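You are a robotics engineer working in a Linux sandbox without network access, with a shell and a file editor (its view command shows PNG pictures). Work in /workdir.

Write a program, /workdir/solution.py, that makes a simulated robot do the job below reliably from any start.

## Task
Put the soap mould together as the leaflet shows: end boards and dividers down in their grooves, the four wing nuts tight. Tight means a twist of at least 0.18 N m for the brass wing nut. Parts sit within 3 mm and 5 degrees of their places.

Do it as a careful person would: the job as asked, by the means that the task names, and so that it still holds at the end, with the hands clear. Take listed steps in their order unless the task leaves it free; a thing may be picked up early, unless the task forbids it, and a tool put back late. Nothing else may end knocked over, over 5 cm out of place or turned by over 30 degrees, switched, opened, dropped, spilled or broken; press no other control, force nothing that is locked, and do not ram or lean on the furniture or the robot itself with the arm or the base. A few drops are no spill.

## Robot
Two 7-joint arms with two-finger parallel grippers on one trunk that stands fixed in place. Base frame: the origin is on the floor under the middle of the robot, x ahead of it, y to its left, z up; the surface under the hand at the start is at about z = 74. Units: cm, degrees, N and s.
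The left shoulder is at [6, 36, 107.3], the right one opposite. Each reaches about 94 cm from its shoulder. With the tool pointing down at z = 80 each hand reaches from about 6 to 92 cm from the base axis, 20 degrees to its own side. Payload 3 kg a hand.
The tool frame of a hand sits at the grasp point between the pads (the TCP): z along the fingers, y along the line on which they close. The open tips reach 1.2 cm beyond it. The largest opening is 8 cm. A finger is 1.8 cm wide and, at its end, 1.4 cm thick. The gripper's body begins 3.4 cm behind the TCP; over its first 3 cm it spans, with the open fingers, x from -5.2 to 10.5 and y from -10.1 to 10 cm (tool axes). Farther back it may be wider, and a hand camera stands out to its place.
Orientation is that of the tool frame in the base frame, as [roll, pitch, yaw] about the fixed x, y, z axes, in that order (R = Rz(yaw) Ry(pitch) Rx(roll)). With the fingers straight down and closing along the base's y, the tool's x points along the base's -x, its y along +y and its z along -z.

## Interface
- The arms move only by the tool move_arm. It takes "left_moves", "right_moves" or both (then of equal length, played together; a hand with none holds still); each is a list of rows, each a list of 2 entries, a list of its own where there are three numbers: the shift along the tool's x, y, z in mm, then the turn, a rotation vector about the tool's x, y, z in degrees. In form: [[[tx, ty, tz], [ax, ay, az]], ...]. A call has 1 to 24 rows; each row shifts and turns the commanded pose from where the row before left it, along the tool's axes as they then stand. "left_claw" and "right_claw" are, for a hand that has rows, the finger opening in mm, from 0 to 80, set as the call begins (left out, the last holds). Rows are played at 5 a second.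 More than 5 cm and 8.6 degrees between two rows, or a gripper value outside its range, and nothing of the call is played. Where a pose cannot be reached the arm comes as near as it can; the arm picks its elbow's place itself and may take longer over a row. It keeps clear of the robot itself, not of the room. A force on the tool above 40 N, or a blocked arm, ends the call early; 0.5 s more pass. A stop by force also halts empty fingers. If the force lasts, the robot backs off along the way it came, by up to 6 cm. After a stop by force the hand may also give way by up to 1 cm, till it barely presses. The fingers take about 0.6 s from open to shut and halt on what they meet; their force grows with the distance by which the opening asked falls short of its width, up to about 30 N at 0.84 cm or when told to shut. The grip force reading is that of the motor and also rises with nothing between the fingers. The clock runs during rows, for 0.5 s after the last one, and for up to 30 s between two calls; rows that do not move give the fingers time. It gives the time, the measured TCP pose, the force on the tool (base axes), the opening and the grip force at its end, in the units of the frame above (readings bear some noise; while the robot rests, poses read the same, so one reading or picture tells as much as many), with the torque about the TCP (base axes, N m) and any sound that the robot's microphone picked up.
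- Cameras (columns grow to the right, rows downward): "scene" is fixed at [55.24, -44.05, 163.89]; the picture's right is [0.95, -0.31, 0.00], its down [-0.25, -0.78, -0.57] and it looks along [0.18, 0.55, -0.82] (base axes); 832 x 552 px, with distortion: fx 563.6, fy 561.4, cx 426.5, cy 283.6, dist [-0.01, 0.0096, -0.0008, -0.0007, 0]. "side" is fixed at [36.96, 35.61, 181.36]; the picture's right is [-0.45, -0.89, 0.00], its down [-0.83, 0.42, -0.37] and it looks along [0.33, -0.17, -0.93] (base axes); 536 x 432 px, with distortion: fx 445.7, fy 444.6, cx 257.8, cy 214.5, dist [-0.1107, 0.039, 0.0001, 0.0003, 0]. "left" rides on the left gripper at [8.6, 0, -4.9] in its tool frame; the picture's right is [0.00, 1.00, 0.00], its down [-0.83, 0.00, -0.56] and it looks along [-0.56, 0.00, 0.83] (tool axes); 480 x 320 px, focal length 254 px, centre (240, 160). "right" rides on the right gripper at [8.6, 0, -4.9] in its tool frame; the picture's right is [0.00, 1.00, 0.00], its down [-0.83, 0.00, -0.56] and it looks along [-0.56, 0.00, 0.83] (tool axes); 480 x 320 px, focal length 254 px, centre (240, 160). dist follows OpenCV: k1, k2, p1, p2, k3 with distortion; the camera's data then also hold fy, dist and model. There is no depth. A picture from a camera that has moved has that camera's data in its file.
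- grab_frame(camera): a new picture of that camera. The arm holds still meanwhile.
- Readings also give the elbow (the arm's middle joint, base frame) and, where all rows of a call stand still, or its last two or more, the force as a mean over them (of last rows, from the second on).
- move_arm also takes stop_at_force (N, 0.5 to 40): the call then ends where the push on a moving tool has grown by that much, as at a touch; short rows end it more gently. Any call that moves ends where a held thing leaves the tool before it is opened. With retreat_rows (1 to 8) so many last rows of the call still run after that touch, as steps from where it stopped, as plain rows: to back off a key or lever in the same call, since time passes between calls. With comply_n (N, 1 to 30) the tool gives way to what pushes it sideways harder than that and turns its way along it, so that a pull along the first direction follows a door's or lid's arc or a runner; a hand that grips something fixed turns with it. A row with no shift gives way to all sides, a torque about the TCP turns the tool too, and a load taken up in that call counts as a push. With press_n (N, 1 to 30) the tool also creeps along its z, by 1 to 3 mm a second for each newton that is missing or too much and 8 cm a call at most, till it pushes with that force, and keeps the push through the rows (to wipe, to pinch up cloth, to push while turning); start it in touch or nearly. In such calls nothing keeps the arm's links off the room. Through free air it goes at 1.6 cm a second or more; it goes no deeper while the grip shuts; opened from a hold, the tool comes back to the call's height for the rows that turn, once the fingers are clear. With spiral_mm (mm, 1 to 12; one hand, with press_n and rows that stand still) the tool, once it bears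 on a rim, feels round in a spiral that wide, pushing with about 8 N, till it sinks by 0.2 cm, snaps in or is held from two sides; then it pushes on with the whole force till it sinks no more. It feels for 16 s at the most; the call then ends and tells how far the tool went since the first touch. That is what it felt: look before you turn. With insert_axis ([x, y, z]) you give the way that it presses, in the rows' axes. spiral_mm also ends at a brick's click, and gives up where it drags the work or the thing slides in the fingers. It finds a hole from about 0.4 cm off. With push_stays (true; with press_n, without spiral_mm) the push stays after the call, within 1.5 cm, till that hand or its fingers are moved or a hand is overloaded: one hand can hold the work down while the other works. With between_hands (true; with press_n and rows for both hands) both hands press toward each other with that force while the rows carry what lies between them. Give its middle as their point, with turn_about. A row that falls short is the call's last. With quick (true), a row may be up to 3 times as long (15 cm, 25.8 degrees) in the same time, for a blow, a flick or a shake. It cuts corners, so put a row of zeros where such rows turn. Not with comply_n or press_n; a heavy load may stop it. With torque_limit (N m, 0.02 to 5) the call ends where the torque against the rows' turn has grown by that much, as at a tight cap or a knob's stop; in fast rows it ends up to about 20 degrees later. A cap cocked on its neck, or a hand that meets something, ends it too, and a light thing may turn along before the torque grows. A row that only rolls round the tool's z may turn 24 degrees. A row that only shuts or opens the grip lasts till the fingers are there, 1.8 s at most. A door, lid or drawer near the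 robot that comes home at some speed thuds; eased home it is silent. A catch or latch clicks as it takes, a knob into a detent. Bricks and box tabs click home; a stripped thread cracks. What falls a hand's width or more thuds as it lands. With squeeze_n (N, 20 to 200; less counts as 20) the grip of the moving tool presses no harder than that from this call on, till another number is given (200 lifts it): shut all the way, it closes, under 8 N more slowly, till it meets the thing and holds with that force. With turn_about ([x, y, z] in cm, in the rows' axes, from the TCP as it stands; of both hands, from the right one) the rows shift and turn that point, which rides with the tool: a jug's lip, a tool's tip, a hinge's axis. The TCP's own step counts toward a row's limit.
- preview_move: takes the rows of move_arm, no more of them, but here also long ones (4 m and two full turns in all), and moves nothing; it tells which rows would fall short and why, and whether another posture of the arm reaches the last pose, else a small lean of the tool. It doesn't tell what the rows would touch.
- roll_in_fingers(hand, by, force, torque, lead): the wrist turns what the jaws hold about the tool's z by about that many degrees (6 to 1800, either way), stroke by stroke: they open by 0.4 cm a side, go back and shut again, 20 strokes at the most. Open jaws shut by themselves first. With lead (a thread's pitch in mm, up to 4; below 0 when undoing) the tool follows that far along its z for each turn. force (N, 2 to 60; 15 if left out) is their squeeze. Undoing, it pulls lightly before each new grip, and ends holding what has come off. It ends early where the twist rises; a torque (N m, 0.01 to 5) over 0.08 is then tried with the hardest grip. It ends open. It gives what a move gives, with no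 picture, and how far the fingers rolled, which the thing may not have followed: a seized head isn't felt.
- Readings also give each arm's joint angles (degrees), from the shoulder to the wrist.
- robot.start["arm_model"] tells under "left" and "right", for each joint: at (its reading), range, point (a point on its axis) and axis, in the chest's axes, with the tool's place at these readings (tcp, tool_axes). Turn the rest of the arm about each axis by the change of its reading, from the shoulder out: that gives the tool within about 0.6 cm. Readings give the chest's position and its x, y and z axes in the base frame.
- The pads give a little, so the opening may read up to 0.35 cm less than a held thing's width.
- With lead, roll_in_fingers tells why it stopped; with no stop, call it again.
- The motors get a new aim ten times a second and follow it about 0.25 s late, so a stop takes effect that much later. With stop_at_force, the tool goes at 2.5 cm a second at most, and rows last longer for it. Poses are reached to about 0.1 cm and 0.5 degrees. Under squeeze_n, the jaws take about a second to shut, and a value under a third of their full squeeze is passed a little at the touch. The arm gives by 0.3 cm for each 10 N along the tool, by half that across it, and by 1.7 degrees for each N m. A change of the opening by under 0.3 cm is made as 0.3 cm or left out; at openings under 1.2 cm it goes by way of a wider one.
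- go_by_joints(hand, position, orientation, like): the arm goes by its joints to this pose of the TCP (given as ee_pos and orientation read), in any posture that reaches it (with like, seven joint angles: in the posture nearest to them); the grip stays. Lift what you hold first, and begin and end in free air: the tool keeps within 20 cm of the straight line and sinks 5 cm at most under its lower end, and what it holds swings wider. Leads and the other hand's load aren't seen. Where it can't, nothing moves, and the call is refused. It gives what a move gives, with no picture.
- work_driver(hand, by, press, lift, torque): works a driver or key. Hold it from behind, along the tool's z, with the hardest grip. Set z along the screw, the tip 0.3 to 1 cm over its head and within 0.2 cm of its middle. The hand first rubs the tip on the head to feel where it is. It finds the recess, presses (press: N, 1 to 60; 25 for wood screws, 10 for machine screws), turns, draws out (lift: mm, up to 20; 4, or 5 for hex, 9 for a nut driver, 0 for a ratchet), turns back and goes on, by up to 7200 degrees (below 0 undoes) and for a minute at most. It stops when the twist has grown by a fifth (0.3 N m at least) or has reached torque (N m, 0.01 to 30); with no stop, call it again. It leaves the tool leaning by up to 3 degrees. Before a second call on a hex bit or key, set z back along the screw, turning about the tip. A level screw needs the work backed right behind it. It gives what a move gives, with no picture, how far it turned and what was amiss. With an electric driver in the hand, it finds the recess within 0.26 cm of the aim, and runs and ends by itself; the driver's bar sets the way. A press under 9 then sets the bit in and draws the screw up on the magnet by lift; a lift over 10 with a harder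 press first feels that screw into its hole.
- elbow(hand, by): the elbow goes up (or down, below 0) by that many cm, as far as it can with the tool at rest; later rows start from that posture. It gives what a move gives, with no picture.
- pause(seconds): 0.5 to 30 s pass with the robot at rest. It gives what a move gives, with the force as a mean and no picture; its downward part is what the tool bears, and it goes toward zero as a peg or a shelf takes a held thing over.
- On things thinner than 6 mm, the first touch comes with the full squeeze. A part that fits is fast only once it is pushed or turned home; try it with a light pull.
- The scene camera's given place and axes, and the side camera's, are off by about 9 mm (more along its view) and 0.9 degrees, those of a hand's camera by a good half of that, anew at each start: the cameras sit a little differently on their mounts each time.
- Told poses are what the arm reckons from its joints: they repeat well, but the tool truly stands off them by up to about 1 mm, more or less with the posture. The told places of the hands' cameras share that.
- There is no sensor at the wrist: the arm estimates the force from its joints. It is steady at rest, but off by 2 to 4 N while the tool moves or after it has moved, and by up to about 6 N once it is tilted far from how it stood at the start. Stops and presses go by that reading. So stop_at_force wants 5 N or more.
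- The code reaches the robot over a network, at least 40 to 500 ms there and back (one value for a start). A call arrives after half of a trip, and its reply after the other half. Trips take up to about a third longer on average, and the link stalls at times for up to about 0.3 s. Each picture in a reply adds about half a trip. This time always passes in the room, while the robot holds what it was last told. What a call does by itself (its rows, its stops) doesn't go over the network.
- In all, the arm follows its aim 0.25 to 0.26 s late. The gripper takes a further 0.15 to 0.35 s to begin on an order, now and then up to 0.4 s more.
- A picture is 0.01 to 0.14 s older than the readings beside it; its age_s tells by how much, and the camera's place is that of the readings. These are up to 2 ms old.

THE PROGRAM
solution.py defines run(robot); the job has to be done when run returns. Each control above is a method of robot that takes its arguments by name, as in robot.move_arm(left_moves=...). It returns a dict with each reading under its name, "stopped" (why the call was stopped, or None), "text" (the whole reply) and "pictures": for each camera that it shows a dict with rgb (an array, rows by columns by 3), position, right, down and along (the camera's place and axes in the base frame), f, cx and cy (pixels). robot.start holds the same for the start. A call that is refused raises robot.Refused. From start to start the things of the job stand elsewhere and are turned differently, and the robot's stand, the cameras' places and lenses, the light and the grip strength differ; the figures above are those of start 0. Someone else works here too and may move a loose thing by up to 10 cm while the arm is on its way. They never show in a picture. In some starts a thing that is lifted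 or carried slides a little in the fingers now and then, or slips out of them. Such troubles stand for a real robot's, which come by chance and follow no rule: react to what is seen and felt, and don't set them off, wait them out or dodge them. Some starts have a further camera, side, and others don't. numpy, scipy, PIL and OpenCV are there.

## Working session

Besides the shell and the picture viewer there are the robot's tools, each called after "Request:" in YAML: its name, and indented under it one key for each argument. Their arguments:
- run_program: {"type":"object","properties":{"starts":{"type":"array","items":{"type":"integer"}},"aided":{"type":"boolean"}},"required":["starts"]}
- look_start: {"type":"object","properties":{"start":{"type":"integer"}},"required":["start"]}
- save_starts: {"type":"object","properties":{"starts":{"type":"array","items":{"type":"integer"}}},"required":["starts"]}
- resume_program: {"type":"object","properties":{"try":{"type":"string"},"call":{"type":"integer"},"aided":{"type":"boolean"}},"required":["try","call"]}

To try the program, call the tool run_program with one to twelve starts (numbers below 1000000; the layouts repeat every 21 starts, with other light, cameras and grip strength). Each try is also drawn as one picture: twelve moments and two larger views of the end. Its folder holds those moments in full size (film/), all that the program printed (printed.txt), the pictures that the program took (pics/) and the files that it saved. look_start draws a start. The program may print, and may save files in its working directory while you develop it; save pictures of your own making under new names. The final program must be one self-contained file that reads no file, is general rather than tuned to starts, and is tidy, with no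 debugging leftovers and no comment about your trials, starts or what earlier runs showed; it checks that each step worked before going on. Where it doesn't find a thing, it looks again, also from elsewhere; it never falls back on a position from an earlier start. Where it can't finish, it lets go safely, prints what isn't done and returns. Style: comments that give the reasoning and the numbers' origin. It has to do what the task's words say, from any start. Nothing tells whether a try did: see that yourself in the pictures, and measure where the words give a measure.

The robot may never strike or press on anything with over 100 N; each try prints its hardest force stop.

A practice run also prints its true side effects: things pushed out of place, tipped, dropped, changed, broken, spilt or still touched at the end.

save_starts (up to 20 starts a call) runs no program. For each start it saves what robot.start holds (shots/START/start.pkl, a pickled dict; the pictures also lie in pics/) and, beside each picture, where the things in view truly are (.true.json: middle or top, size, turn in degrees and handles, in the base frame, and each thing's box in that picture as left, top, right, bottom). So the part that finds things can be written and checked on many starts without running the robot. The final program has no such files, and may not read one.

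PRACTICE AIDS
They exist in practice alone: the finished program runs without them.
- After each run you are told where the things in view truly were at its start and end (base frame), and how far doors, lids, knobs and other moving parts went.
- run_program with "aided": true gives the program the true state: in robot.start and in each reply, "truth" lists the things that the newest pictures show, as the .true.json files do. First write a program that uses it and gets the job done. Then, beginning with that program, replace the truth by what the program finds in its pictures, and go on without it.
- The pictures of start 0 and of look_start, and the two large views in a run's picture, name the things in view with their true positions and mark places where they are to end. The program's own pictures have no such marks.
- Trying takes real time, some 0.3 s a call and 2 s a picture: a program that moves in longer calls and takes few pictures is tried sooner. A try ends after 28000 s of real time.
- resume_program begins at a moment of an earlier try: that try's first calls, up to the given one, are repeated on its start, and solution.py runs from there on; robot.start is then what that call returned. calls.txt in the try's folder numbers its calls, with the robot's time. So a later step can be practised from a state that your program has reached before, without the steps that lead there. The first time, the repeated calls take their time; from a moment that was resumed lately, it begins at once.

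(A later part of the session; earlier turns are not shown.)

```bash
cd /workdir && cat src/f_bench.py src/g_plan.py
```

```text
# ---------------------------------------------------------------- what stands where
# The share of met edges is 0.8 or more for a part that is there, and mostly under 0.5 for a wrong guess.
FOUND = 0.62
HALF_TURN = Pose.flat(0, 0, 0, 180)
PARTS = {BASE: 1, BLOCK: 1, SIDE: 2, END: 2, DIVIDER: 4, NUT: 4}
STUDS = np.array([[x, y, STUD_HEIGHT] for x in (-STUD_X, STUD_X) for y in (-STUD_Y, STUD_Y)])


def standing(x, y, yaw):
    return Pose.flat(x, y, TABLE, yaw)


def side_seat(k):
    """In the base's frame; the grooves face inward."""
    return Pose.flat(0, (-STUD_Y, STUD_Y)[k], BASE_SIZE[2], 180 * k)


def board_seat(k):
    return Pose([GROOVE_X[k], 0, BASE_SIZE[2]])


def nut_seats(k):
    """A nut may point any way on its stud, and be up to 7 mm short of the rim."""
    return [Pose.flat(*STUDS[k, :2], RIM - TABLE + 0.2, yaw) for yaw in range(0, 180, 15)]


def slot(k):
    return Pose([SLOT_X[k], 0, SLOT_FLOOR])


def circle_points(radius):
    return np.insert(circle(0, 0, radius), 2, 0, axis=1)


class Bench:
    """The table and the things on it."""

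    def __init__(self):
        self.coarse, self.fine = Grid(0.5), Grid(0.2)
        self.things = []
        self.front = self.right = self.left = self.backdrop = None

    def all(self, shape):
        return [thing for thing in self.things if thing.shape is shape]

    def loose(self, shape):
        return [thing for thing in self.all(shape) if thing.seat is None]

    def seated(self, shape):
        return {thing.seat: thing for thing in self.all(shape) if thing.seat is not None}

    def missing(self, shape):
        return PARTS[shape] - len(self.all(shape))

    def at(self, pose):
        return any(np.linalg.norm(thing.pose.p - pose.p) < 1.5 for thing in self.things)

    @property
    def base(self):
        return next(iter(self.all(BASE)), None)

    @property
    def block(self):
        return next(iter(self.all(BLOCK)), None)

    def scene(self, holder=None):
        return [t for t in self.things if t.holder in (None, holder)]

    def mould(self):
        """The base and what has been put on it."""
        return [self.base] + [t for t in self.things if t.seat is not None]

    def rack(self):
        """The block and the boards that are still in it."""
        return self.all(BLOCK) + [t for t in self.things if t.racked]

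    def on_table(self, xy, margin=0.0):
        x, y = xy[..., 0], xy[..., 1]
        return (x > self.front + margin) & (y > self.right + margin) & (y < self.left - margin)

    def find_table(self, views):
        """Its edges, where the grey top gives way to the orange floor, and the things along its back."""
        grid = self.fine
        filled = evidence(views, 'filled', TABLE, grid)
        xs, ys = grid.xy[:, 0, 0], grid.xy[0, :, 1]
        bare_rows = np.median(filled[:, np.abs(ys - 5) < 45], axis=1) < -0.5
        self.front = xs[bare_rows.argmax()]
        strip = filled[(xs > self.front + 3) & (xs < self.front + 18)]
        bare_columns = ndimage.binary_opening(np.percentile(strip, 30, axis=0) < -0.8, np.ones(10))
        self.right, self.left = ys[bare_columns][[0, -1]]
        # The leaflet leans back by 30 degrees from its white lower edge; the job's parts end at about x = 90.
        white = ndimage.binary_opening(evidence(views, 'board top', TABLE, grid) > 0, np.ones((3, 30)))
        behind = np.maximum.accumulate(white & (grid.xy[..., 0] > 88), axis=0)
        behind = ndimage.binary_dilation(behind, np.ones((5, 15))) | (grid.xy[..., 0] > 106)
        self.backdrop = TABLE + np.minimum(behind * 1.5 + behind.cumsum(0) * grid.cell / np.tan(np.radians(30)), 28)

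    def places(self, views, material, z, shape, place, yaws, count):
        """Where a shape may be, going by where its material shows at height z."""
        grid = self.coarse if shape.high[0] > 10 else self.fine
        seen = evidence(views, material, z, grid, self.scene())
        # A side may stand out over the table's edge by a little.
        seen = np.where(self.on_table(grid.xy, -3.0 if shape is SIDE else 0.0), seen, np.float32(0))
        found = candidates(shape.corners, place, seen, grid, 1.0 if shape is NUT else 1.5, yaws, count)
        return [pose for score, pose in found if score > 0.25]

    def add(self, shape, poses, views, freedom=STANDING, reaches=SEARCHING, others=()):
        """Takes the guess that fits the views best as a new thing, if any fits and one is missing."""
        if not self.missing(shape):
            return None
        things = [Thing(shape, pose) for pose in poses]
        shares = [fit([thing], views, self.scene() + list(others), freedom, reaches) for thing in things]
        best = things[np.argmax(shares)]
        print('  add', shape.name, best.middle, np.round(shares, 2))
        if max(shares) < FOUND or any(np.linalg.norm(t.middle - best.middle) < 1.5 for t in self.things):
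            return None
        self.things.append(best)
        return best

    def locate_base(self, views, last):
        """The base's pose, the same way round as its last one, and the seats that have a side on them."""
        def guesses():
            yield from [last] if last else []
            for z in (TABLE + 1, RIM - 2):
                yield from self.places(views, 'filled', z, BASE, standing, np.arange(0, 180, 2), 3)
        for pose in guesses():
            if last and abs(wrap(pose.yaw - last.yaw)) > 90:
                pose = pose @ HALF_TURN
            choices = ([], [0], [1], [0, 1]) if last else ([],)
            groups = [[Thing(BASE, pose)] + [Thing(SIDE, pose @ side_seat(k)) for k in seats] for seats in choices]
            shares = [fit(group, views, self.things, reaches=SEARCHING) for group in groups]
            print('  base', pose.p, np.round(shares, 2))
            if max(shares) > FOUND:
                return groups[np.argmax(shares)][0].pose, choices[np.argmax(shares)]
        raise Failed('the base was not found')

    def follow_mould(self, views, holder):
        """Finds the mould again while a hand holds a part."""
        known, last = self.things, self.base.pose
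        self.things = [thing for thing in known if thing.holder == holder]
        try:
            pose, _ = self.locate_base(views, last)
        finally:
            self.things = known
        self.place_mould(pose)

    def place_mould(self, pose):
        change = pose @ self.base.pose.inverse()
        for thing in self.mould():
            thing.pose = change @ thing.pose

    def find_block(self, views, last):
        """The light tops of its boards give it away; with few of them left, its own outline does."""
        def boards(pose):
            return [Thing(shape, pose @ slot(k)) for k, shape in enumerate(BOARDS)]

        def guesses():
            yield from [last] if last else []
            seen = evidence(views, 'board top', TABLE + SLOT_FLOOR + END_SIZE[2], self.fine, self.scene())
            seen[~self.on_table(self.fine.xy)] = 0
            solids = [board.solids()[0] for board in boards(Pose())]
            yield from (pose for _, pose in candidates(solids, standing, seen, self.fine, 1.5, np.arange(0, 180, 3), 3))
            yield from self.places(views, 'filled', TABLE + 1.5, BLOCK, standing, np.arange(0, 180, 2), 5)
        for pose in guesses():
            if block := self.add(BLOCK, [pose], views, others=boards(pose)):
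                every = boards(block.pose)
                for board in every:
                    others = [b for b in every if b is not board and not self.at(b.pose)]
                    if found := self.add(board.shape, [board.pose], views, IN_SLOT, SEARCHING[1:], others):
                        found.racked = True
                return

    def find_seated(self, views, shape, seats):
        """Parts of this shape in their seats, given in the base's frame by their numbers."""
        for k, poses in seats.items():
            thing = self.add(shape, [self.base.pose @ pose for pose in poses], views, SEATED, SEARCHING[2:])
            if thing and self.sits(thing, k):
                thing.seat = k

    def sits(self, thing, k):
        """Whether a part is down in that seat; the task allows 3 mm. A nut need only be on its stud."""
        place = self.base.pose.inverse() @ thing.pose
        if thing.shape is NUT:
            return np.linalg.norm(place.p[:2] - STUDS[k, :2]) < 0.4 and place.lean < 8
        seat = side_seat(k) if thing.shape is SIDE else board_seat(k)
        return np.linalg.norm(place.p - seat.p) < 0.28 and place.lean < 2.5

    def find_all(self, views):
        """Works out afresh where every part is, whatever has happened to it."""
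        last_base, last_block = (thing and thing.pose for thing in (self.base, self.block))
        known, self.things = self.things, []
        if self.front is None:
            self.find_table(views)
        try:
            pose, seats = self.locate_base(views, last_base)
        except Failed:
            self.things = known
            raise
        self.things.append(Thing(BASE, pose))
        self.find_seated(views, SIDE, {k: [side_seat(k)] for k in seats})
        if len(self.mould()) == 3:
            for shape in (DIVIDER, END):
                self.find_seated(views, shape, {k: [board_seat(k)] for k in range(6) if BOARDS[k] is shape})
            brass = [coverage(views, 'brass', pose(stud + circle_points(0.6))) for stud in STUDS]
            print('  brass', brass)
            self.find_seated(views, NUT, {k: nut_seats(k) for k in range(4) if brass[k] > 0.2})
        self.find_block(views, last_block)
        if self.missing(SIDE):
            for pose in self.places(views, 'beech top', TABLE + SIDE_SIZE[2], SIDE, standing, np.arange(0, 180, 1.5), 4):
                self.add(SIDE, [pose, pose @ HALF_TURN], views)
        self.find_nuts(views)

    def find_nuts(self, views):
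        """On the table a nut stands, or lies on its wings, or lies on its body with the wings in the air."""
        if self.missing(NUT):
            for pose in self.places(views, 'brass', TABLE + 0.6, NUT, lying_nut, np.arange(0, 360, 12), 8):
                x, y, _ = Thing(NUT, pose).middle
                self.add(NUT, [pose, pose @ Pose(R=turn([-15, 0, 0])), standing(x, y, pose.yaw)], views, LYING)


# ---------------------------------------------------------------- room for the hand
def patch(corner, first, second, spacing):
    """Points over a parallelogram."""
    u, v = (np.linspace(0, 1, int(np.linalg.norm(side) / spacing) + 2) for side in (first, second))
    return (np.array(corner) + u[:, None, None] * first + v[:, None] * second).reshape(-1, 3)


def body_points():
    """The hand behind its fingers, in the tool frame, 3 mm larger than it measures in pictures."""
    angle = np.arange(0, 2 * np.pi, 0.3)
    wrist = [np.c_[5.5 * np.cos(angle), 5.5 * np.sin(angle), 0 * angle - back] for back in (11, 15, 20, 25)]
    outline = [(-2.0, -3.1, 10.6), (2.0, -3.1, 10.6), (3.4, -4.8, 10.6), (9.9, -4.8, 4.6), (11.2, -6.7, 4.6),
               (-2.0, -3.1, 10.6), (-3.4, -4.8, 10.6), (-2.8, -4.4, 2.1), (-5.4, -4.4, 2.1), (-5.5, -8.0, 2.1)]
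    faces = [patch([x0, -min(y0, y1), z0], [x1 - x0, 0, z1 - z0], [0, 2 * min(y0, y1), 0], 0.9)
             for k, ((x0, z0, y0), (x1, z1, y1)) in enumerate(zip(outline, outline[1:])) if k != 4]
    return np.concatenate(wrist + faces)


BODY = body_points()


def hand_points(opening):
    outline = [(0.0, 1.25), (1.4, 1.25), (1.55, -0.6), (3.4, -3.4)]
    faces = [patch([-0.9, side * (opening / 2 + y0), z0], [0, side * (y1 - y0), z1 - z0], [1.8, 0, 0], 0.5)
             for side in (1, -1) for (y0, z0), (y1, z1) in zip(outline, outline[1:])]
    return np.concatenate(faces + [BODY])


class Relief:
    """How high things stand over each cell of the table; they count 3 mm wider than they are."""

    def __init__(self, bench, without=()):
        self.bench, self.grid = bench, bench.fine
        heights = np.float32(bench.backdrop)
        solids = [solid for thing in bench.scene() if thing not in without for solid in thing.solids()]
        for solid in sorted(solids, key=lambda solid: solid[:, 2].max()):
            cv2.fillConvexPoly(heights, cv2.convexHull(self.grid.cells(solid)[:, ::-1].copy()), solid[:, 2].max())
        self.heights = cv2.dilate(heights, cv2.getStructuringElement(cv2.MORPH_ELLIPSE, (3, 3)))
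        self.room = ndimage.distance_transform_edt((self.heights < TABLE + 0.1) & bench.on_table(self.grid.xy))
        self.room *= self.grid.cell

    def at(self, values, points):
        return values[tuple(np.moveaxis(self.grid.cells(points), -1, 0))]

    def admits(self, poses, opening):
        """Whether the hand can come straight down to each pose."""
        points = hand_points(opening)
        placed = np.array([pose(points) for pose in poses])
        return (placed[..., 2] > self.at(self.heights, placed) - 0.02).all(1)


# ---------------------------------------------------------------- a route for the base
def on_base(states, local):
    """Where a point of the base lies when the base has this x, y and yaw."""
    x, y, yaw = np.moveaxis(np.asarray(states), -1, 0)
    c, s = np.cos(np.radians(yaw)), np.sin(np.radians(yaw))
    return np.stack([x + c * local[0] - s * local[1], y + s * local[0] + c * local[1]], -1)


def spare_reach(states, arms):
    """By how much upright hands reach the farthest of the places in the mould.

    Either hand may do a nut; the sides stand on the left and the boards on the right.
    """
    left, right = (arm.kinematics for arm in arms)
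    radii = [np.minimum(left.radius(on_base(states, stud)), right.radius(on_base(states, stud))) for stud in STUDS]
    radii += [left.radius(on_base(states, side_seat(k).p)) for k in (0, 1)]
    radii += [right.radius(on_base(states, board_seat(k).p)) for k in (0, 5)]
    return Kinematics.UPRIGHT_REACH - np.maximum.reduce(radii)


def base_distance(states, xy):
    """How near the base comes to each of the places xy, over all these states."""
    local = np.array([standing(*state).inverse()(np.c_[xy, np.zeros(len(xy))])[:, :2] for state in states])
    return np.linalg.norm(np.maximum(np.abs(local) - np.array(BASE_SIZE[:2]) / 2, 0), axis=-1).min(0)


class BaseRoute:
    """Slides the base, in thought, to where the hands can reach all of it.

    A hand steers it by spreading its fingers between the two studs of one end.
    States are the base's x, y and yaw, the yaw pointing at the end that is held.
    """

    TURN = 4.0
    REGRIP = 40.0

    def __init__(self, bench, arms):
        self.bench, self.arms = bench, arms
        here = bench.base.pose
        x, y = here.p[0] + np.arange(-34, 9), here.p[1] + np.arange(-26, 27)
        yaw = here.yaw + np.arange(0, 360, self.TURN)
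        self.states = np.stack(np.meshgrid(x, y, yaw, indexing='ij'), -1)
        self.start = (34, 26, 0)
        nuts = bench.loose(NUT)
        self.hard = self.gaps([t for t in bench.things if t not in bench.mould() + nuts], True)
        self.soft = self.gaps(nuts, False)
        self.spare = spare_reach(self.states, arms)

    def gaps(self, things, with_table):
        """The distance from the base's rim to the nearest of these things, in each state."""
        bench = self.bench
        relief = Relief(bench, [t for t in bench.things if t not in things])
        room = relief.room if with_table else ndimage.distance_transform_edt(
            relief.heights <= np.float32(bench.backdrop) + 0.1) * relief.grid.cell
        half = np.array(BASE_SIZE[:2]) / 2
        rim = [half * [t, s] for s in (-1, 1) for t in np.linspace(-1, 1, 25)]
        rim += [half * [s, t] for s in (-1, 1) for t in np.linspace(-1, 1, 11)]
        return np.minimum.reduce([relief.at(room, on_base(self.states, point)) for point in rim])

    def pulled(self, handle, shift):
        """The states that the base goes through when it is dragged by one point, and their index.

        It turns like a trailer; its feet rub at about 13.5 cm from its middle.
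        """
        state, path = self.states[self.start].copy(), []
        for _ in range(8):
            arm = on_base(state, handle) - state[:2]
            angle = (arm[0] * shift[1] - arm[1] * shift[0]) / 8 / (13.5 ** 2 + arm @ arm)
            state = state + [*(shift / 8 + angle * arm[::-1] * [1, -1]), np.degrees(angle)]
            path.append(state)
        steps = np.round((np.array(path) - self.states[self.start]) / [1, 1, self.TURN]).astype(int)
        return np.array(path), tuple((steps + self.start).T)

    def plan(self):
        """The first leg of the cheapest route, as (arm, hand yaw less base yaw, states); and all its states."""
        grips = [(arm, flip) for arm in self.arms for flip in (0, 180)]
        hand = on_base(self.states, [STUD_X, 0])
        free = self.hard > 0.3
        free[self.start[:2]][[0, len(self.states[0, 0]) // 2]] = True
        usable = np.array([free & arm.kinematics.reaches_upright(hand, self.states[..., 2] + flip)
                           for arm, flip in grips])
        number = np.where(usable, usable.cumsum().reshape(usable.shape) - 1, -1)
        # A narrow gap costs up to 9 times the way; a nut in the way has to be put aside first.
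        price = 1 + 8 * ramp(self.hard, 2.0, 0.3) + 8 * ramp(self.soft, 1.2, 0.2)
        price, links = np.broadcast_to(price, usable.shape), []

        def link(others, cost):
            both = usable & (others >= 0)
            links.append((number[both], others[both], np.broadcast_to(cost, usable.shape)[both]))
        padded = np.pad(number, [(0, 0), (1, 1), (1, 1), (0, 0)], constant_values=-1)
        for step in itertools.product((-1, 0, 1), repeat=3):
            if any(step):
                length = np.hypot(np.hypot(*step[:2]), np.radians(self.TURN) * 10 * step[2])
                link(np.roll(padded, step, (1, 2, 3))[:, 1:-1, 1:-1], price * length)
        half = usable.shape[3] // 2
        for other, end in itertools.product(range(4), (0, half)):
            if other or end:
                link(np.roll(number, (other, end), (0, 3)), self.REGRIP)
        rows, columns, costs = map(np.concatenate, zip(*links))
        starts = number[(slice(None),) + self.start[:2]][:, [0, half]]
        if starts.max() < 0:
            return None
        count = usable.sum()
        cost, before, _ = dijkstra(sparse.csr_matrix((costs, (rows, columns)), (count, count)),
                                   indices=starts[starts >= 0], min_only=True, return_predecessors=True)
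        # Reach to spare, up to 3 cm, and room around the mould are worth a longer way.
        spare = self.spare
        lack = np.where(spare > 0.5, 10 * np.maximum(3 - spare, 0) + 6 * np.maximum(4 - self.hard, 0), np.inf)
        total = cost + np.broadcast_to(lack, usable.shape)[usable]
        if not np.isfinite(total.min()):
            return None
        nodes = [total.argmin()]
        while before[nodes[-1]] >= 0:
            nodes.append(before[nodes[-1]])
        route = np.argwhere(usable)[nodes[::-1]]
        states = self.states[tuple(route[:, 1:].T)]
        regrips = (np.diff(route[:, 0]) != 0) | (np.abs(wrap(np.diff(states[:, 2]))) > 90)
        leg = states[:np.append(regrips, True).argmax() + 1]
        return (*grips[route[0, 0]], leg), states
```

```bash
cd /workdir && cat src/h_job.py
```

```text
# ---------------------------------------------------------------- handling
def between_pads(pose):
    """The pose in the tool frame once the pads have centred a thing and turned it square to them."""
    axis = pose.R[:, np.abs(pose.R[1]).argmax()]
    pose = Pose(R=turn(np.degrees(np.cross(axis * np.sign(axis[1]), [0, 1, 0])))) @ pose
    return pose.shifted([0, -pose.p[1], 0])


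def resting(shape, xy, R, level=TABLE):
    """The pose, turned by R, at which a shape's middle is over xy and its lowest point at that level."""
    lowest = (np.concatenate(shape.corners) @ R[2]).min()
    return Pose(np.append(xy - (R @ (shape.low + shape.high))[:2] / 2, level - lowest), R)


def skimming(point, yaw, tilt):
    """The tool's pose that has a low point between the pads, the fingertips 0.8 mm over the table."""
    R = down(yaw, tilt)
    height = TABLE + 0.08 - 1.25 * R[2, 2] + 0.9 * abs(R[2, 0])
    # The more the hand leans, the nearer the point has to be to the pads' lower corner.
    x = -0.6 * np.clip(tilt / 30, -1, 1)
    return Pose(point - R @ [x, 0, (point[2] - height - x * R[2, 0]) / R[2, 2]], R)


class Grip:
    """The tool's pose in a thing's frame, and the thing's width between the pads."""

    def __init__(self, pose, width, play=0.6, spread=0.0):
        self.pose, self.width, self.spread = pose, width, spread
        # Under 1.2 cm the fingers go by way of a wider opening.
        self.opening = min(max(width + 2 * play, 1.4), 8.0)

    def holds(self, opening):
        """The pads give, so the opening reads up to 0.35 cm less than the width."""
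        return max(self.width - 0.37 - self.spread, 0.1) < opening < self.width + 0.15 + self.spread


class Hands:
    """Takes, carries and sets down things."""

    def __init__(self, robot):
        self.arms = self.left, self.right = Arm(robot, 'left'), Arm(robot, 'right')
        self.bench = Bench()

    def use(self, arm):
        """The arms work one at a time; the other waits beside the robot."""
        for other in self.arms:
            if other is not arm or arm.astray:
                other.park()
        return arm

    @staticmethod
    def can_come_down(arm, relief, poses, opening):
        """For each pose, whether the arm reaches it and the hand has room on its way down to it."""
        able = relief.admits(poses, opening)
        for rise in (0.0, 9.0):
            if able.any():
                able[able] = arm.kinematics.reaches([pose.raised(rise) for pose in itertools.compress(poses, able)])
        return able

    def choose(self, thing, grips, goals, arms):
        """The first grip, with an arm and a goal, that serves both to take the thing and to put it there."""
        relief = Relief(self.bench, [thing])
        for grip, arm in itertools.product(grips, arms):
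            if self.can_come_down(arm, relief, [thing.pose @ grip.pose], grip.opening)[0]:
                for first in range(0, len(goals), 200):
                    some = goals[first:first + 200]
                    able = self.can_come_down(arm, relief, [goal @ grip.pose for goal in some], grip.opening)
                    if able.any():
                        return arm, grip, some[able.argmax()]
        return None

    def sees(self, arm, things, freedom=STANDING, view=None):
        """Fits things to a new picture; someone may have moved them since they were last seen."""
        poses = [thing.pose for thing in things]
        if fit(things, [view or arm.look()], self.bench.scene(arm.name), freedom, SEARCHING[1:]) > FOUND:
            return True
        for thing, pose in zip(things, poses):
            thing.pose = pose
        return False

    def relook(self, arm, things, freedom=STANDING, view=None):
        if not self.sees(arm, things, freedom, view):
            raise Failed(f'the {things[0].shape.name} is not where it was')

    def lower(self, arm, goal):
        """Straight to a pose that should be free, feeling for what may be in the way."""
        if not arm.move(goal, step=0.5, settle=1, stop_at_force=10) and arm.pose.gap(goal)[0] > 0.25:
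            raise Failed(f'the {arm.name} hand met something at {np.round(arm.pose.p, 1)}')

    def close_on(self, arm, things, grip):
        """Grips the first of some things that stand together."""
        thing = things[0]
        # From 6 cm up the camera sees the thing ahead of the fingers.
        self.use(arm).travel((thing.pose @ grip.pose).raised(6), claw=grip.opening)
        view = arm.look()
        if thing.racked:
            self.relook(arm, self.bench.rack(), view=view)
        self.relook(arm, things, LYING if thing.pose.lean > 20 else STANDING, view)
        goal = thing.pose @ grip.pose
        arm.move(goal.raised(4))
        self.lower(arm, goal)
        arm.hold = grip
        if not grip.holds(arm.grip(0, rows=6)):
            raise Failed(f'the fingers missed the {thing.shape.name}')

    def take(self, arm, thing, grip):
        self.close_on(arm, [thing], grip)
        held = arm.look().tool.inverse() @ thing.pose
        arm.load, arm.origin = thing, thing.pose
        thing.pose = arm.gripped = held if grip.spread else between_pads(held)
        thing.holder, thing.racked = arm.name, False

    def release(self, arm):
        """Lets go and rises till the camera sees the thing."""
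        thing = arm.load
        thing.pose = arm.look().tool @ thing.pose
        thing.holder = arm.load = None
        arm.grip(arm.hold.opening)
        arm.hold = None
        arm.move(arm.aim.raised(7), step=2.0)

    def check_load(self, arm, view):
        """Measures how the load lies in the fingers: it can slide between the pads and pivot on them."""
        thing = arm.load
        if not arm.hold.holds(arm.opening):
            raise Failed(f'the {thing.shape.name} slipped out of the fingers')
        thing.pose = arm.gripped
        fit([thing], [view], self.bench.scene(arm.name), (0.01, 0.03, 0.01, 0.3, 0.05, 0.3))

    def put_down(self, arm, goal):
        """Sets the load on the table."""
        arm.travel((goal @ arm.load.pose.inverse()).raised(2))
        self.check_load(arm, arm.look())
        self.lower(arm, goal @ arm.load.pose.inverse())
        self.release(arm)

    def carry(self, thing, grips, goals):
        """Moves a thing to the first of these places on the table that it can get to; returns the arm, if any."""
        plan = self.choose(thing, grips, goals, self.arms)
        if plan:
            self.take(plan[0], thing, plan[1])
            self.put_down(plan[0], plan[2])
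        return plan and plan[0]

    def let_go(self):
        """After a mishap: what is still held goes back where it came from, and the hands rise clear."""
        for arm in self.arms:
            arm.aim = arm.look().tool
            if arm.load and arm.hold.holds(arm.opening):
                goal = arm.origin @ arm.load.pose.inverse()
                try:
                    arm.travel(goal.raised(2.5))
                    arm.move(goal, step=0.3, settle=1, stop_at_force=8)
                except Failed as reason:
                    print(f'Letting go here: {reason}.')
            if arm.load:
                arm.load.holder, arm.load.pose, arm.load = None, arm.origin, None
            if arm.hold:
                arm.grip(arm.hold.opening)
                arm.hold = None
            if arm.aim.p[2] < SKYLINE + 8:
                arm.move(arm.aim.at_height(SKYLINE + 9), step=1.5)

    def line_up(self, arm, place):
        """Brings the load to the pose that `place` gives for each new picture."""
        for _ in range(4):
            view = arm.look()
            self.check_load(arm, view)
            want = place(view) @ arm.load.pose.inverse()
            corners = np.concatenate(arm.load.solids())
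            error = np.abs(want(corners) - view.tool(corners)).max(0)
            print('    line_up', error)
            # The arm's own friction leaves about 0.5 mm.
            if (error < [0.07, 0.07, 0.12]).all():
                break
            arm.move(want @ view.tool.inverse() @ arm.aim, settle=1)
```

```bash
cd /workdir && cat src/i_job.py; cat dev/harness.py dev/x2.py dev/x4.py dev/build.sh
```

```text
# ---------------------------------------------------------------- the job
# x, y, z, yaw and tilt of the views. They differ in place, height and yaw, as the calibration needs.
SURVEY = {
    'left': [(60, 14, 108, 0, 8), (64, 36, 110, 0, 8), (60, 58, 108, 0, 8), (70, 50, 104, -90, 15),
             (68, 34, 102, -160, 20), (66, 26, 92, -160, 10), (66, 26, 92, -45, 0), (68, 24, 92, 70, 0),
             (68, 24, 103, 70, 10)],
    'right': [(62, -38, 108, 0, 8), (62, -14, 108, 0, 8), (68, -30, 104, 90, 15), (68, -14, 102, 170, 20),
              (66, -10, 92, 170, 10), (66, -10, 92, 60, 0), (68, -14, 92, -55, 0), (68, -16, 103, -55, 10)],
}
TILTS = (0, 5, -5, 10, -10, 15, 20, 25, 30)


def top_grips(shape):
    """Grips on the top of a standing part, the least leaning first."""
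    # An end board is held high so that the fingers' links pass the divider next to it.
    depth, yaw, width, play = {SIDE: (0.7, 0, SIDE_SIZE[1], 0.6), END: (0.2, 90, END_SIZE[0], 0.35),
                               DIVIDER: (0.6, 90, DIVIDER_SIZE[0], 0.6), NUT: (0.25, 90, NUT_SPAN, 0.5)}[shape]
    return [Grip(Pose([0, 0, shape.high[2] - depth], down(yaw + flip, tilt)), width, play)
            for tilt in TILTS for flip in (0, 180)]


# A nut on the ground is turned about its wing tips. The hand can lean from 30 degrees toward
# its camera to 52 away from it; a nut tips back onto its face from up to 43 degrees.
NUT_PICK_TILT, NUT_PLACE_TILT = -30.0, 52.0


def lying_grip(nut, yaw, tilt):
    """Across the wing tips of a nut that lies like this (yaw 90 or -90), or from its face to its wings (0 or 180)."""
    if yaw % 180:
        return Grip(nut.inverse() @ skimming(nut(WING_TIP), nut.yaw + yaw, tilt), NUT_SPAN, 0.5)
    # One finger may pass between the wings and land on the body.
    return Grip(nut.inverse() @ skimming(nut([0, 0, 1.0]), nut.yaw + yaw, tilt), 1.6, 1.05, spread=0.6)


class Job(Hands):
    def __init__(self, robot):
        super().__init__(robot)
        self.tight = set()

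    def survey(self):
        views = []
        for arm in self.arms[::-1]:
            self.use(arm)
            own = []
            for x, y, z, yaw, tilt in SURVEY[arm.name]:
                arm.travel(Pose([x, y, z], down(yaw, tilt)), claw=8.0)
                own.append(arm.look())
            if not arm.camera.seated and arm.camera.calibrate(own) < 100:
                raise Failed(f'the {arm.name} camera could not be calibrated')
            views += own
        self.bench.find_all(views)
        self.tight &= set(self.bench.seated(NUT))

    def finish(self):
        """Looks and works in turn till a look finds nothing left to do."""
        idle, best = 0, None
        while idle < 5:
            try:
                self.survey()
                if not self.left_to_do():
                    break
                self.work()
            except Failed as reason:
                print(f'Looking again: {reason}.')
                self.let_go()
            done = len(self.bench.mould()) + len(self.tight)
            idle, best = (0, done) if best is None or done > best else (idle + 1, best)
        for arm in self.arms:
            arm.park()
        print('Not done: ' + ', '.join(self.left_to_do()) + '.' if self.left_to_do() else 'The mould is together.')

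    def left_to_do(self):
        counts = [(PARTS[shape] - len(self.bench.seated(shape)), f'{shape.name}(s) not in place') for shape in (SIDE, END, DIVIDER)]
        return [f'{count} {what}' for count, what in counts + [(4 - len(self.tight), 'wing nut(s) not tight')] if count]

    def work(self):
        """The leaflet's steps in their order."""
        self.bring_base_near()
        self.mount_sides()
        self.insert_boards(END)
        self.insert_boards(DIVIDER)
        self.fit_nuts()

    def need(self, shape):
        loose = self.bench.loose(shape)
        if not loose:
            raise Failed(f'a {shape.name} was not found')
        return loose

    # ------------------------------------------------------------ the base
    def bring_base_near(self):
        """The nuts can be turned only where the fingers reach them pointing straight down."""
        bench = self.bench
        bare = len(bench.mould()) == 1
        for _ in range(12):
            here = bench.base.pose
            if spare_reach([*here.p[:2], here.yaw], self.arms) > (0.3 if bare else -0.5):
                return
            route = BaseRoute(bench, self.arms)
            plan = bare and route.plan()
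            if not plan:
                self.pull_base(route)
            elif not self.clear_way(plan[1]):
                self.steer_base(*plan[0])
        raise Failed('the base could not be brought within reach')

    def clear_way(self, states):
        """Puts aside a nut that the base would run into; False if there is none that a hand can take."""
        for nut in self.bench.loose(NUT):
            if base_distance(states, nut.middle[None, :2])[0] < 2.6 and self.move_nut(nut, self.arms, states):
                return True
        return False

    def steer_base(self, arm, flip, states):
        base = self.bench.base
        end = HALF_TURN if abs(wrap(states[0, 2] - base.pose.yaw)) > 90 else Pose()
        grip = end @ Pose([STUD_X, 0, STUD_HEIGHT - 0.3], down(flip))
        self.use(arm).travel((base.pose @ grip).raised(8), claw=5.0)
        self.relook(arm, [base])
        arm.move((base.pose @ grip).raised(2.5))
        self.lower(arm, base.pose @ grip)
        # The fingers meet the studs at 5.8 cm; spread in one go, they would knock against them.
        for opening in (6.0, 6.6, 7.3, 8.0):
            arm.grip(opening, rows=2)
        for first in range(1, len(states), 5):
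            if arm.opening > 7.4:
                break
            arrived = arm.play([standing(*state) @ end @ grip for state in states[first:first + 5]])
            led = arm.pose @ grip.inverse()
            base.pose = standing(*led.p[:2], led.yaw)
            if not (arrived and self.sees(arm, [base])) or (np.array(base.pose.gap(led)) > [1.0, 4.0]).any():
                break
        arm.grip(5.0)
        arm.move(arm.aim.raised(8), step=2.5)
        self.relook(arm, [base])

    def pull_base(self, route):
        """Drags the base 5 cm by a bare stud or by a side, where no hand can steer it."""
        bench, base = self.bench, self.bench.base
        sides = bench.seated(SIDE)
        handles = [Grip(side_seat(k) @ grip.pose, grip.width, 0.4) for k in sides for grip in top_grips(SIDE)]
        handles += [Grip(Pose(stud - 0.3 * UP, down(yaw, tilt)), 2 * STUD_RADIUS, 0.7)
                    for tilt in (0, 15, 30) for yaw in range(0, 360, 30) for stud in STUDS if int(stud[1] > 0) not in sides]
        relief, choices = Relief(bench, bench.mould()), []
        for arm, bearing in itertools.product(self.arms, range(0, 360, 30)):
            shift = turn([0, 0, bearing]) @ [5.0, 0, 0]
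            able = np.all([self.can_come_down(arm, relief, [(base.pose @ h.pose).shifted(by) for h in handles], 3.2)
                           for by in (0 * shift, shift)], 0)
            for handle in itertools.compress(handles, able):
                path, index = route.pulled(handle.pose.p, shift[:2])
                if route.hard[index].min() > min(0.5, route.hard[route.start] - 0.1):
                    # Nearer is better; a lean costs a little.
                    merit = (route.spare[index][-1] - 0.3 * np.linalg.norm(path[-1, :2] - [62, 0])
                             - 0.01 * np.linalg.norm(handle.pose.tool_lean) + 0.5 * min(route.soft[index].min(), 1))
                    choices.append((merit, arm, handle, shift, path))
        if not choices:
            raise Failed('no hand can move the base')
        _, arm, handle, shift, path = max(choices, key=lambda choice: choice[0])
        if self.clear_way(path):
            return
        self.close_on(arm, bench.mould(), handle)
        arm.move(arm.aim.shifted(shift), step=0.4, settle=1)
        arm.grip(handle.opening)
        arm.hold = None
        arm.move(arm.aim.raised(8), step=2.5)
        bench.place_mould(standing(*path[-1]))
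        if not self.sees(arm, bench.mould()):
            self.find_mould(arm)

    def find_mould(self, arm):
        """Looks for the mould from higher up, with or without a load in the hand."""
        views, middle = [], self.bench.base.pose.p
        for swing in (-40, 0, 40):
            bearing = heading(middle - arm.kinematics.shoulder)
            # From 16 cm short of it the camera has the mould in the middle of its picture.
            place = np.clip(middle + turn([0, 0, bearing + swing]) @ [-4, 0, 0], [self.bench.front + 7, -40, 0], [70, 40, 0])
            arm.travel(Pose(place + 97 * UP, turn([0, 0, bearing + swing - arm.aim.tool_yaw]) @ arm.aim.R))
            views.append(arm.look())
        self.bench.follow_mould(views, arm.name)

    def over_mould(self, arm, seat):
        """Carries the load to a pose in the base's frame, following the mould if someone has moved it."""
        for _ in range(3):
            goal = self.bench.base.pose @ seat @ arm.load.pose.inverse()
            if not arm.kinematics.reaches([goal])[0]:
                raise Failed('the mould is out of reach')
            arm.travel(goal)
            if self.sees(arm, self.bench.mould()):
                return
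            self.find_mould(arm)
        raise Failed('the mould keeps moving')

    # ------------------------------------------------------------ sides and boards
    def mount_sides(self):
        bench = self.bench
        while free := sorted({0, 1} - set(bench.seated(SIDE))):
            loose = self.need(SIDE)
            plans = {(side, k): self.choose(side, top_grips(SIDE), [bench.base.pose @ side_seat(k)], self.arms)
                     for side in loose for k in free}

            def lean(pair):
                return np.linalg.norm(plans[pair][1].pose.tool_lean) if plans[pair] else 99
            # Which side goes where decides how far the hand has to lean.
            pairs = min((list(zip(loose, seats)) for seats in itertools.permutations(free)),
                        key=lambda pairs: sum(map(lean, pairs)))
            side, k = min(pairs, key=lean)
            if not plans[side, k]:
                self.fetch(side)
                continue
            arm, grip, _ = plans[side, k]
            self.take(arm, side, grip)
            self.insert(arm, k, side_seat(k), STUD_TOP - FLOOR, lambda view: bench.base.pose @ side_seat(k))

    def insert_boards(self, shape):
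        bench = self.bench
        while free := [k for k in range(6) if BOARDS[k] is shape and k not in bench.seated(shape)]:
            seats = [(k, board_seat(k) @ way) for k in free for way in (Pose(), HALF_TURN)]
            goals = [bench.base.pose @ seat for _, seat in seats]
            plans = [(self.choose(board, top_grips(shape), goals, self.arms[::-1]), board) for board in self.need(shape)]
            if not any(plan for plan, _ in plans):
                self.fetch(plans[0][1])
                continue
            # The board that needs most lean has the first choice of grooves.
            (arm, grip, goal), board = max((p for p in plans if p[0]), key=lambda p: np.linalg.norm(p[0][1].pose.tool_lean))
            k, seat = seats[goals.index(goal)]
            self.take(arm, board, grip)
            self.insert(arm, k, seat, SIDE_SIZE[2], lambda view: self.between_grooves(arm, view, k) @ Pose(R=seat.R))

    def fetch(self, thing):
        raise Failed(f'no hand can bring the {thing.shape.name} to its place')

    def between_grooves(self, arm, view, k):
        """Where a board belongs, from its two grooves as they stand: the sides have play on the studs."""
        ends = []
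        for seat, side in sorted(self.bench.seated(SIDE).items()):
            fit([side], [view], self.bench.scene(arm.name), (0.05, 0.05, 0.0, 0.0, 0.0, 0.15), (0.2, 0.15))
            ends.append(side.pose([GROOVE_X[k] * (1, -1)[seat], 0, 0]))
        return Pose(np.mean(ends, 0), turn([0, 0, heading(ends[1] - ends[0]) - 90]))

    def insert(self, arm, k, seat, depth, place):
        """Slides the load down its studs or grooves, which are `depth` long."""
        bench, thing = self.bench, arm.load
        self.over_mould(arm, seat.raised(depth + 2.2))

        def over_seat(view):
            self.relook(arm, bench.mould(), view=view)
            return place(view).raised(depth + 0.3)
        self.line_up(arm, over_seat)
        top = arm.aim
        # If it catches, the arm gives: 3 mm too far make 6 N.
        arm.move(top.raised(-0.65), step=0.15, settle=1)
        if arm.look().tool.p[2] > top.p[2] - 0.5:
            arm.play([arm.aim], press_n=6, spiral_mm=3, insert_axis=(-arm.aim.R[2]).tolist())
            arm.aim = arm.look().tool
            if arm.aim.p[2] > top.p[2] - 0.6:
                raise Failed(f'the {thing.shape.name} did not go in')
        arm.move(arm.aim.at_height(top.p[2] - depth - 0.45), step=0.4, settle=1, stop_at_force=10)
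        self.release(arm)
        # Let go of, it slides the rest of the way by its weight.
        thing.pose = place(arm.look())
        self.relook(arm, [thing], SEATED)
        if not bench.sits(thing, k):
            raise Failed(f'the {thing.shape.name} is not right down')
        thing.seat = k

    # ------------------------------------------------------------ nuts
    def spots(self, thing, arms, route=()):
        """Bare places on the table that one of these arms reaches with ease, those near the mould first."""
        bench = self.bench
        xy = bench.fine.xy[::10, ::10].reshape(-1, 2)
        relief = Relief(bench, [thing])
        radii = np.array([arm.kinematics.radius(xy) for arm in arms])
        xy = xy[(relief.at(relief.room, xy) > 5) & bench.on_table(xy, 7) & ((radii > 52) & (radii < 76)).any(0)]
        if len(route):
            xy = xy[base_distance(route, xy) > 6]
        return xy[np.argsort(np.linalg.norm(xy - bench.base.pose.p[:2], axis=1))]

    def move_nut(self, nut, arms, route=()):
        """Takes a nut one step nearer to standing where one of these arms can take it; False if no hand can."""
        bench = self.bench
        spots, yaws = self.spots(nut, arms, route), range(0, 360, 30)
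        if nut.pose.lean < 20:
            arm = self.carry(nut, top_grips(NUT), [standing(*xy, yaw) for xy in spots for yaw in yaws])
        else:
            turning = lying_grip(nut.pose, 90, NUT_PICK_TILT)
            arm = self.carry(nut, [turning], [resting(NUT, xy, down(yaw, NUT_PLACE_TILT) @ turning.pose.R.T)
                                              for xy in spots for yaw in yaws])
        if not arm and nut.pose.lean > 20:
            # It is laid where that grip can be had.
            relief = Relief(bench, [nut])
            goals = [resting(NUT, xy, turn([0, 0, yaw]) @ nut.pose.R) for xy in spots[:100] for yaw in yaws]
            able = [self.can_come_down(arm, relief, [goal @ turning.pose for goal in goals], turning.opening + 0.8)
                    for arm in arms]
            grips = [lying_grip(nut.pose, yaw + flip, tilt)
                     for yaw in (90, 0) for tilt in (0, 10, -10, 20, -20, 30, 40) for flip in (0, 180)]
            arm = self.carry(nut, grips, list(itertools.compress(goals, np.any(able, 0))))
        if arm:
            bench.things.remove(nut)
            bench.find_nuts([arm.look()])
        return bool(arm)

    def fit_nuts(self):
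        bench = self.bench
        for _ in range(24):
            free = [k for k in range(4) if k not in self.tight]
            if not free:
                return
            radii = {(arm, k): arm.kinematics.radius(bench.base.pose(STUDS[k])) for arm in self.arms for k in free}
            reaching = [pair for pair in radii if radii[pair] < Kinematics.UPRIGHT_REACH + 0.6]
            if not reaching:
                raise Failed('the mould is out of reach')
            if begun := [(arm, k) for arm, k in reaching if k in bench.seated(NUT)]:
                self.screw_down(*begun[0])
                continue
            nuts = sorted(self.need(NUT), key=lambda nut: nut.pose.lean)
            ready = [(nut, arm, k, grip) for nut in nuts if nut.pose.lean < 20 for arm, k in reaching
                     for grip in top_grips(NUT)[:2]
                     if self.can_come_down(arm, Relief(bench, [nut]), [nut.pose @ grip.pose], grip.opening)[0]]
            if ready:
                nut, arm, k, grip = ready[0]
                self.take(arm, nut, grip)
                self.start_thread(arm, k)
            elif not any(self.move_nut(nut, [reaching[0][0]]) for nut in nuts):
                raise Failed('no hand can take a wing nut')
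        raise Failed('the wing nuts are not all on')

    def start_thread(self, arm, k):
        """Sets the held nut on its stud and turns it, pressing lightly, till the thread has it."""
        bench, nut = self.bench, arm.load

        def over_stud(height):
            stud = bench.base.pose(STUDS[k])
            return Pose.flat(*stud + height * UP, arm.first_yaw(stud) + (Pose(R=down(0)) @ nut.pose).yaw)

        def seen_over_stud(view):
            self.relook(arm, bench.mould(), view=view)
            return over_stud(0.3)
        for _ in range(3):
            self.over_mould(arm, bench.base.pose.inverse() @ over_stud(2.5))
            self.line_up(arm, seen_over_stud)
            # The arm gives, so 3.5 mm too far press with about 7 N.
            arm.move(arm.aim.raised(-0.65), step=0.15, settle=1)
            before = arm.look().tool.p[2]
            arm.screw(bench.base.pose(STUDS[k]), 300, sink=300 / 360 * PITCH)
            tool = arm.look().tool
            print('    sank', before - tool.p[2])
            # Five sixths of a turn draw it down by 1 mm.
            if before - tool.p[2] > 0.06:
                arm.move(arm.aim.at_height(tool.p[2]))
                self.release(arm)
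                self.relook(arm, [nut], SEATED)
                if not bench.sits(nut, k):
                    raise Failed('the wing nut did not stay on its stud')
                nut.seat = k
                return
        raise Failed('the wing nut did not take the thread')

    def screw_down(self, arm, k):
        """Turns a nut half a turn at a time till it is tight.

        The pads close on its body, so that their edges bear on the wings: held by its
        wing tips it slides out at about 0.35 N m.
        """
        bench = self.bench
        nut = bench.seated(NUT)[k]

        def grip():
            first = arm.first_yaw(nut.pose.p)
            return Pose([*nut.pose.p[:2], RIM + 1.5], down(first - (first - nut.pose.yaw) % 180))
        self.use(arm).travel(grip().raised(6), claw=NUT_SPAN + 1.2)
        self.relook(arm, bench.mould())
        self.relook(arm, [nut], SEATED)
        arm.travel(grip().raised(3))
        self.lower(arm, grip())
        arm.hold, firm = Grip(Pose(), NUT_SPAN), 0
        # The stud stands 7 mm over the rim, which makes 11 half turns.
        for _ in range(15):
            if not 0.2 < arm.grip(0, rows=5) < 1.9:
                raise Failed('the fingers missed the wing nut')
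            yaw, slack = arm.pose.tool_yaw, arm.torque[2]
            # The reading wavers by 0.3 N m, and at 0.9 the mould would turn on the table.
            free = arm.screw(arm.aim.p, min(180, arm.turn_left()), torque_limit=0.42)
            twist, turned = arm.torque[2] - slack, (yaw - arm.pose.tool_yaw) % 360
            print('    twist', twist, turned, free)
            arm.grip(NUT_SPAN + 1.2)
            # It is tight when a second go meets the same twist at once.
            firm = 0 if twist < 0.3 else firm + 1 if turned < 70 else 1
            if firm == 2:
                break
            # Under load the wings lag 15 degrees behind the pads.
            arm.roll(-15 * bool(firm) - 180 * (arm.turn_left() < 110))
        arm.hold = None
        arm.move(arm.aim.raised(7), step=2.0)
        nut.pose = Pose.flat(*nut.pose.p[:2], RIM, arm.aim.tool_yaw + 15)
        self.relook(arm, [nut], (0.2, 0.2, 0.3, 0.5, 0.5, 15.0))
        if firm < 2 or nut.pose.p[2] > RIM + 0.3:
            raise Failed('the wing nut did not come tight')
        self.tight.add(k)


def run(robot):
    job = Job(robot)
    job.finish()


# ================= dev harness
import pickle,sys,os,time,io
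np.set_printoptions(precision=2,suppress=True,linewidth=200)
class Proxy:
    def __init__(s,robot,n=0): s.r=robot; s.n=n; s.start=robot.start; s.Refused=robot.Refused; s.clock=0; s.truth={}
    def __getattr__(s,k):
        f=getattr(s.r,k)
        def g(**kw):
            s.n+=1; out=f(**kw); s.clock=out.get('clock',s.clock); s.last=out
            if k=='move_arm': s.lastmove=out
            return out
        return g
SHAPES=dict(BASE=BASE,SIDE=SIDE,END=END,DIVIDER=DIVIDER,NUT=NUT,BLOCK=BLOCK)
class Pk(pickle.Pickler):
    def persistent_id(s,o):
        if isinstance(o,Proxy): return 'robot'
        if isinstance(o,Shape): return [k for k,v in SHAPES.items() if v is o][0]
        if isinstance(o,type) and globals().get(o.__name__) is o and o.__module__==__name__: return 'class:'+o.__name__
        if isinstance(o,Grid): return 'grid:%r'%o.cell
class Un(pickle.Unpickler):
    def persistent_load(s,i):
        if i=='robot': return PROXY
        if i.startswith('class:'): return globals()[i[6:]]
        if i.startswith('grid:'): return Grid(float(i[5:]))
        return SHAPES[i]
def dump(o,f):
    with open(f,'wb') as fh: Pk(fh).dump(o)
def load(f): return Un(open(f,'rb')).load()
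def checkpoint(job,tag=''):
    dump((job,PROXY.n),f'state_{PROXY.n}.pkl'); print(f'[checkpoint {PROXY.n} t={PROXY.clock}] {tag}')
def begin(robot,state=None):
    global PROXY
    PROXY=Proxy(robot)
    if state:
        job,PROXY.n=load(state); return job
    return Job(PROXY)
import traceback
VERBOSE=True; OVERLAY=True; DUMP=True
def pstr(p): return f'{p.p} r{turn_vector(p.R if p.R[2,2]>-0.3 else p.R@np.diag([-1.,1,-1]))}'
_play=Arm.play
def play(self,poses,claw=None,**o):
    ok=_play(self,poses,claw,**o)
    if VERBOSE: print(f'{PROXY.n} t{PROXY.clock} {self.name[0]} {sys._getframe(1).f_code.co_name}<{sys._getframe(2).f_code.co_name} n{len(poses)} p{self.pose.p} e{self.pose.p-poses[-1].p} F{self.force} Tz{self.torque[2]} o{self.opening} q{self.joints.round().astype(int).tolist()}'.replace(', ',',')+(f' STOP {self.stopped[:70]}' if self.stopped else '')+''.join(' SOUND '+l for l in PROXY.lastmove['text'].split('\n') if 'sound' in l.lower() or 'hear' in l.lower()))
    if ok and self.pose.gap(poses[-1])[0]>0.7: print('SHORT',self.joints,PROXY.lastmove['text'][:700])
    return ok
Arm.play=play
_fit=fit
def fit(things,views,scene,freedom=STANDING,reaches=TRACKING):
    if len(views)==1 and DUMP:
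        v=views[0]; v2=object.__new__(View); v2.__dict__={k:x for k,x in v.__dict__.items() if k not in('colours','materials','clear','dbg')}
        v2.rgb=None; blob=io.BytesIO(); Pk(blob).dump((things,v2,scene,freedom,reaches))
        if not hasattr(v,'saved'): v.saved=PROXY.n; v.count=0; cv2.imwrite(f'v_{v.saved:04d}.png',v.rgb[...,::-1])
        open(f'v_{v.saved:04d}_{v.count}.pkl','wb').write(blob.getvalue()); v.count+=1
    before=things[0].pose; sh=_fit(things,views,scene,freedom,reaches); t=things[0]
    if len(views)==1:
        if VERBOSE: print(f'    fit {t.shape.name}{"+%d"%(len(things)-1) if len(things)>1 else ""} {"held" if t.holder else ""} share {sh:.2f} {pstr(t.pose)} d{t.pose.p-before.p} {turn_vector(t.pose.R@before.R.T)}')
        if OVERLAY:
            v=views[0]
            if not hasattr(v,'dbg'): v.dbg=cv2.resize(v.rgb,None,fx=2,fy=2,interpolation=cv2.INTER_CUBIC); v.num=PROXY.n
            for th in things:
                i,o,g=edge_offsets(v,th,[x for x in scene if x not in things]+things,0.2)
                for p,oo in zip(v.project(th.seen_from(v)(th.shape.points[i])),o):
                    cv2.circle(v.dbg,tuple(np.round((p+.5)*2-.5).astype(int)),1,(0,255,0) if abs(oo)<1.5 else (255,0,255),-1)
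            cv2.imwrite(f'fit_{v.num:04d}.jpg',v.dbg[...,::-1])
    return sh
_find_all=Bench.find_all
def find_all(self,views):
    strip=[]
    for v in views:
        v2=object.__new__(View); v2.__dict__={k:x for k,x in v.__dict__.items() if k not in('colours','materials','clear','dbg')}; strip.append(v2)
    dump((strip,self),f'survey_{PROXY.n}.pkl'); t0=time.process_time()
    try: _find_all(self,views)
    finally: print(f'survey {PROXY.n} took {time.process_time()-t0:.1f}',[(t.shape.name,t.seat,t.middle.round(1).tolist()) for t in self.things])
Bench.find_all=find_all
def _wrap(name):
    f=getattr(Job,name)
    def g(self,*a,**k):
        print(f'== {name} {PROXY.n} t={PROXY.clock}',[x.shape.name if isinstance(x,Thing) else x.name if isinstance(x,(Arm,Shape)) else x for x in a if isinstance(x,(Thing,Arm,int,Shape))])
        if name in('mount_sides','insert_boards','fit_nuts','survey') and PROXY.n>5: dump((self,PROXY.n),f'state_{PROXY.n}.pkl')
        return f(self,*a,**k)
    setattr(Job,name,g)
for _n in 'survey steer_base pull_base find_mould mount_sides insert_boards fit_nuts take insert move_nut start_thread screw_down let_go'.split(): _wrap(_n)
_print=print; _LOG=None
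def print(*a,**k):
    global _LOG
    if _LOG is None: _LOG=open('log.txt','w')
    _print(*a,file=_LOG,flush=True)
    if a and isinstance(a[0],str) and (a[0].startswith('[') or a[0].startswith('!')) or sys._getframe(1).f_code.co_name in('run','finish','let_go'): _print(*a,f'({PROXY.n})')
def run(robot):
    job=begin(robot)
    try: job.finish()
    except Exception: print(traceback.format_exc()[-500:])
def run(robot):
    job=begin(robot,'/workdir/runs/029_start1/state_265.pkl')
    try: job.insert_boards(DIVIDER)
    except Exception: print(traceback.format_exc()[-300:])
#!/bin/bash
# build.sh main.py : dev build; prints go to log.txt in the run folder
cd /workdir; cat src/*.py dev/harness.py $1 > solution.py; python3 -m py_compile solution.py
```

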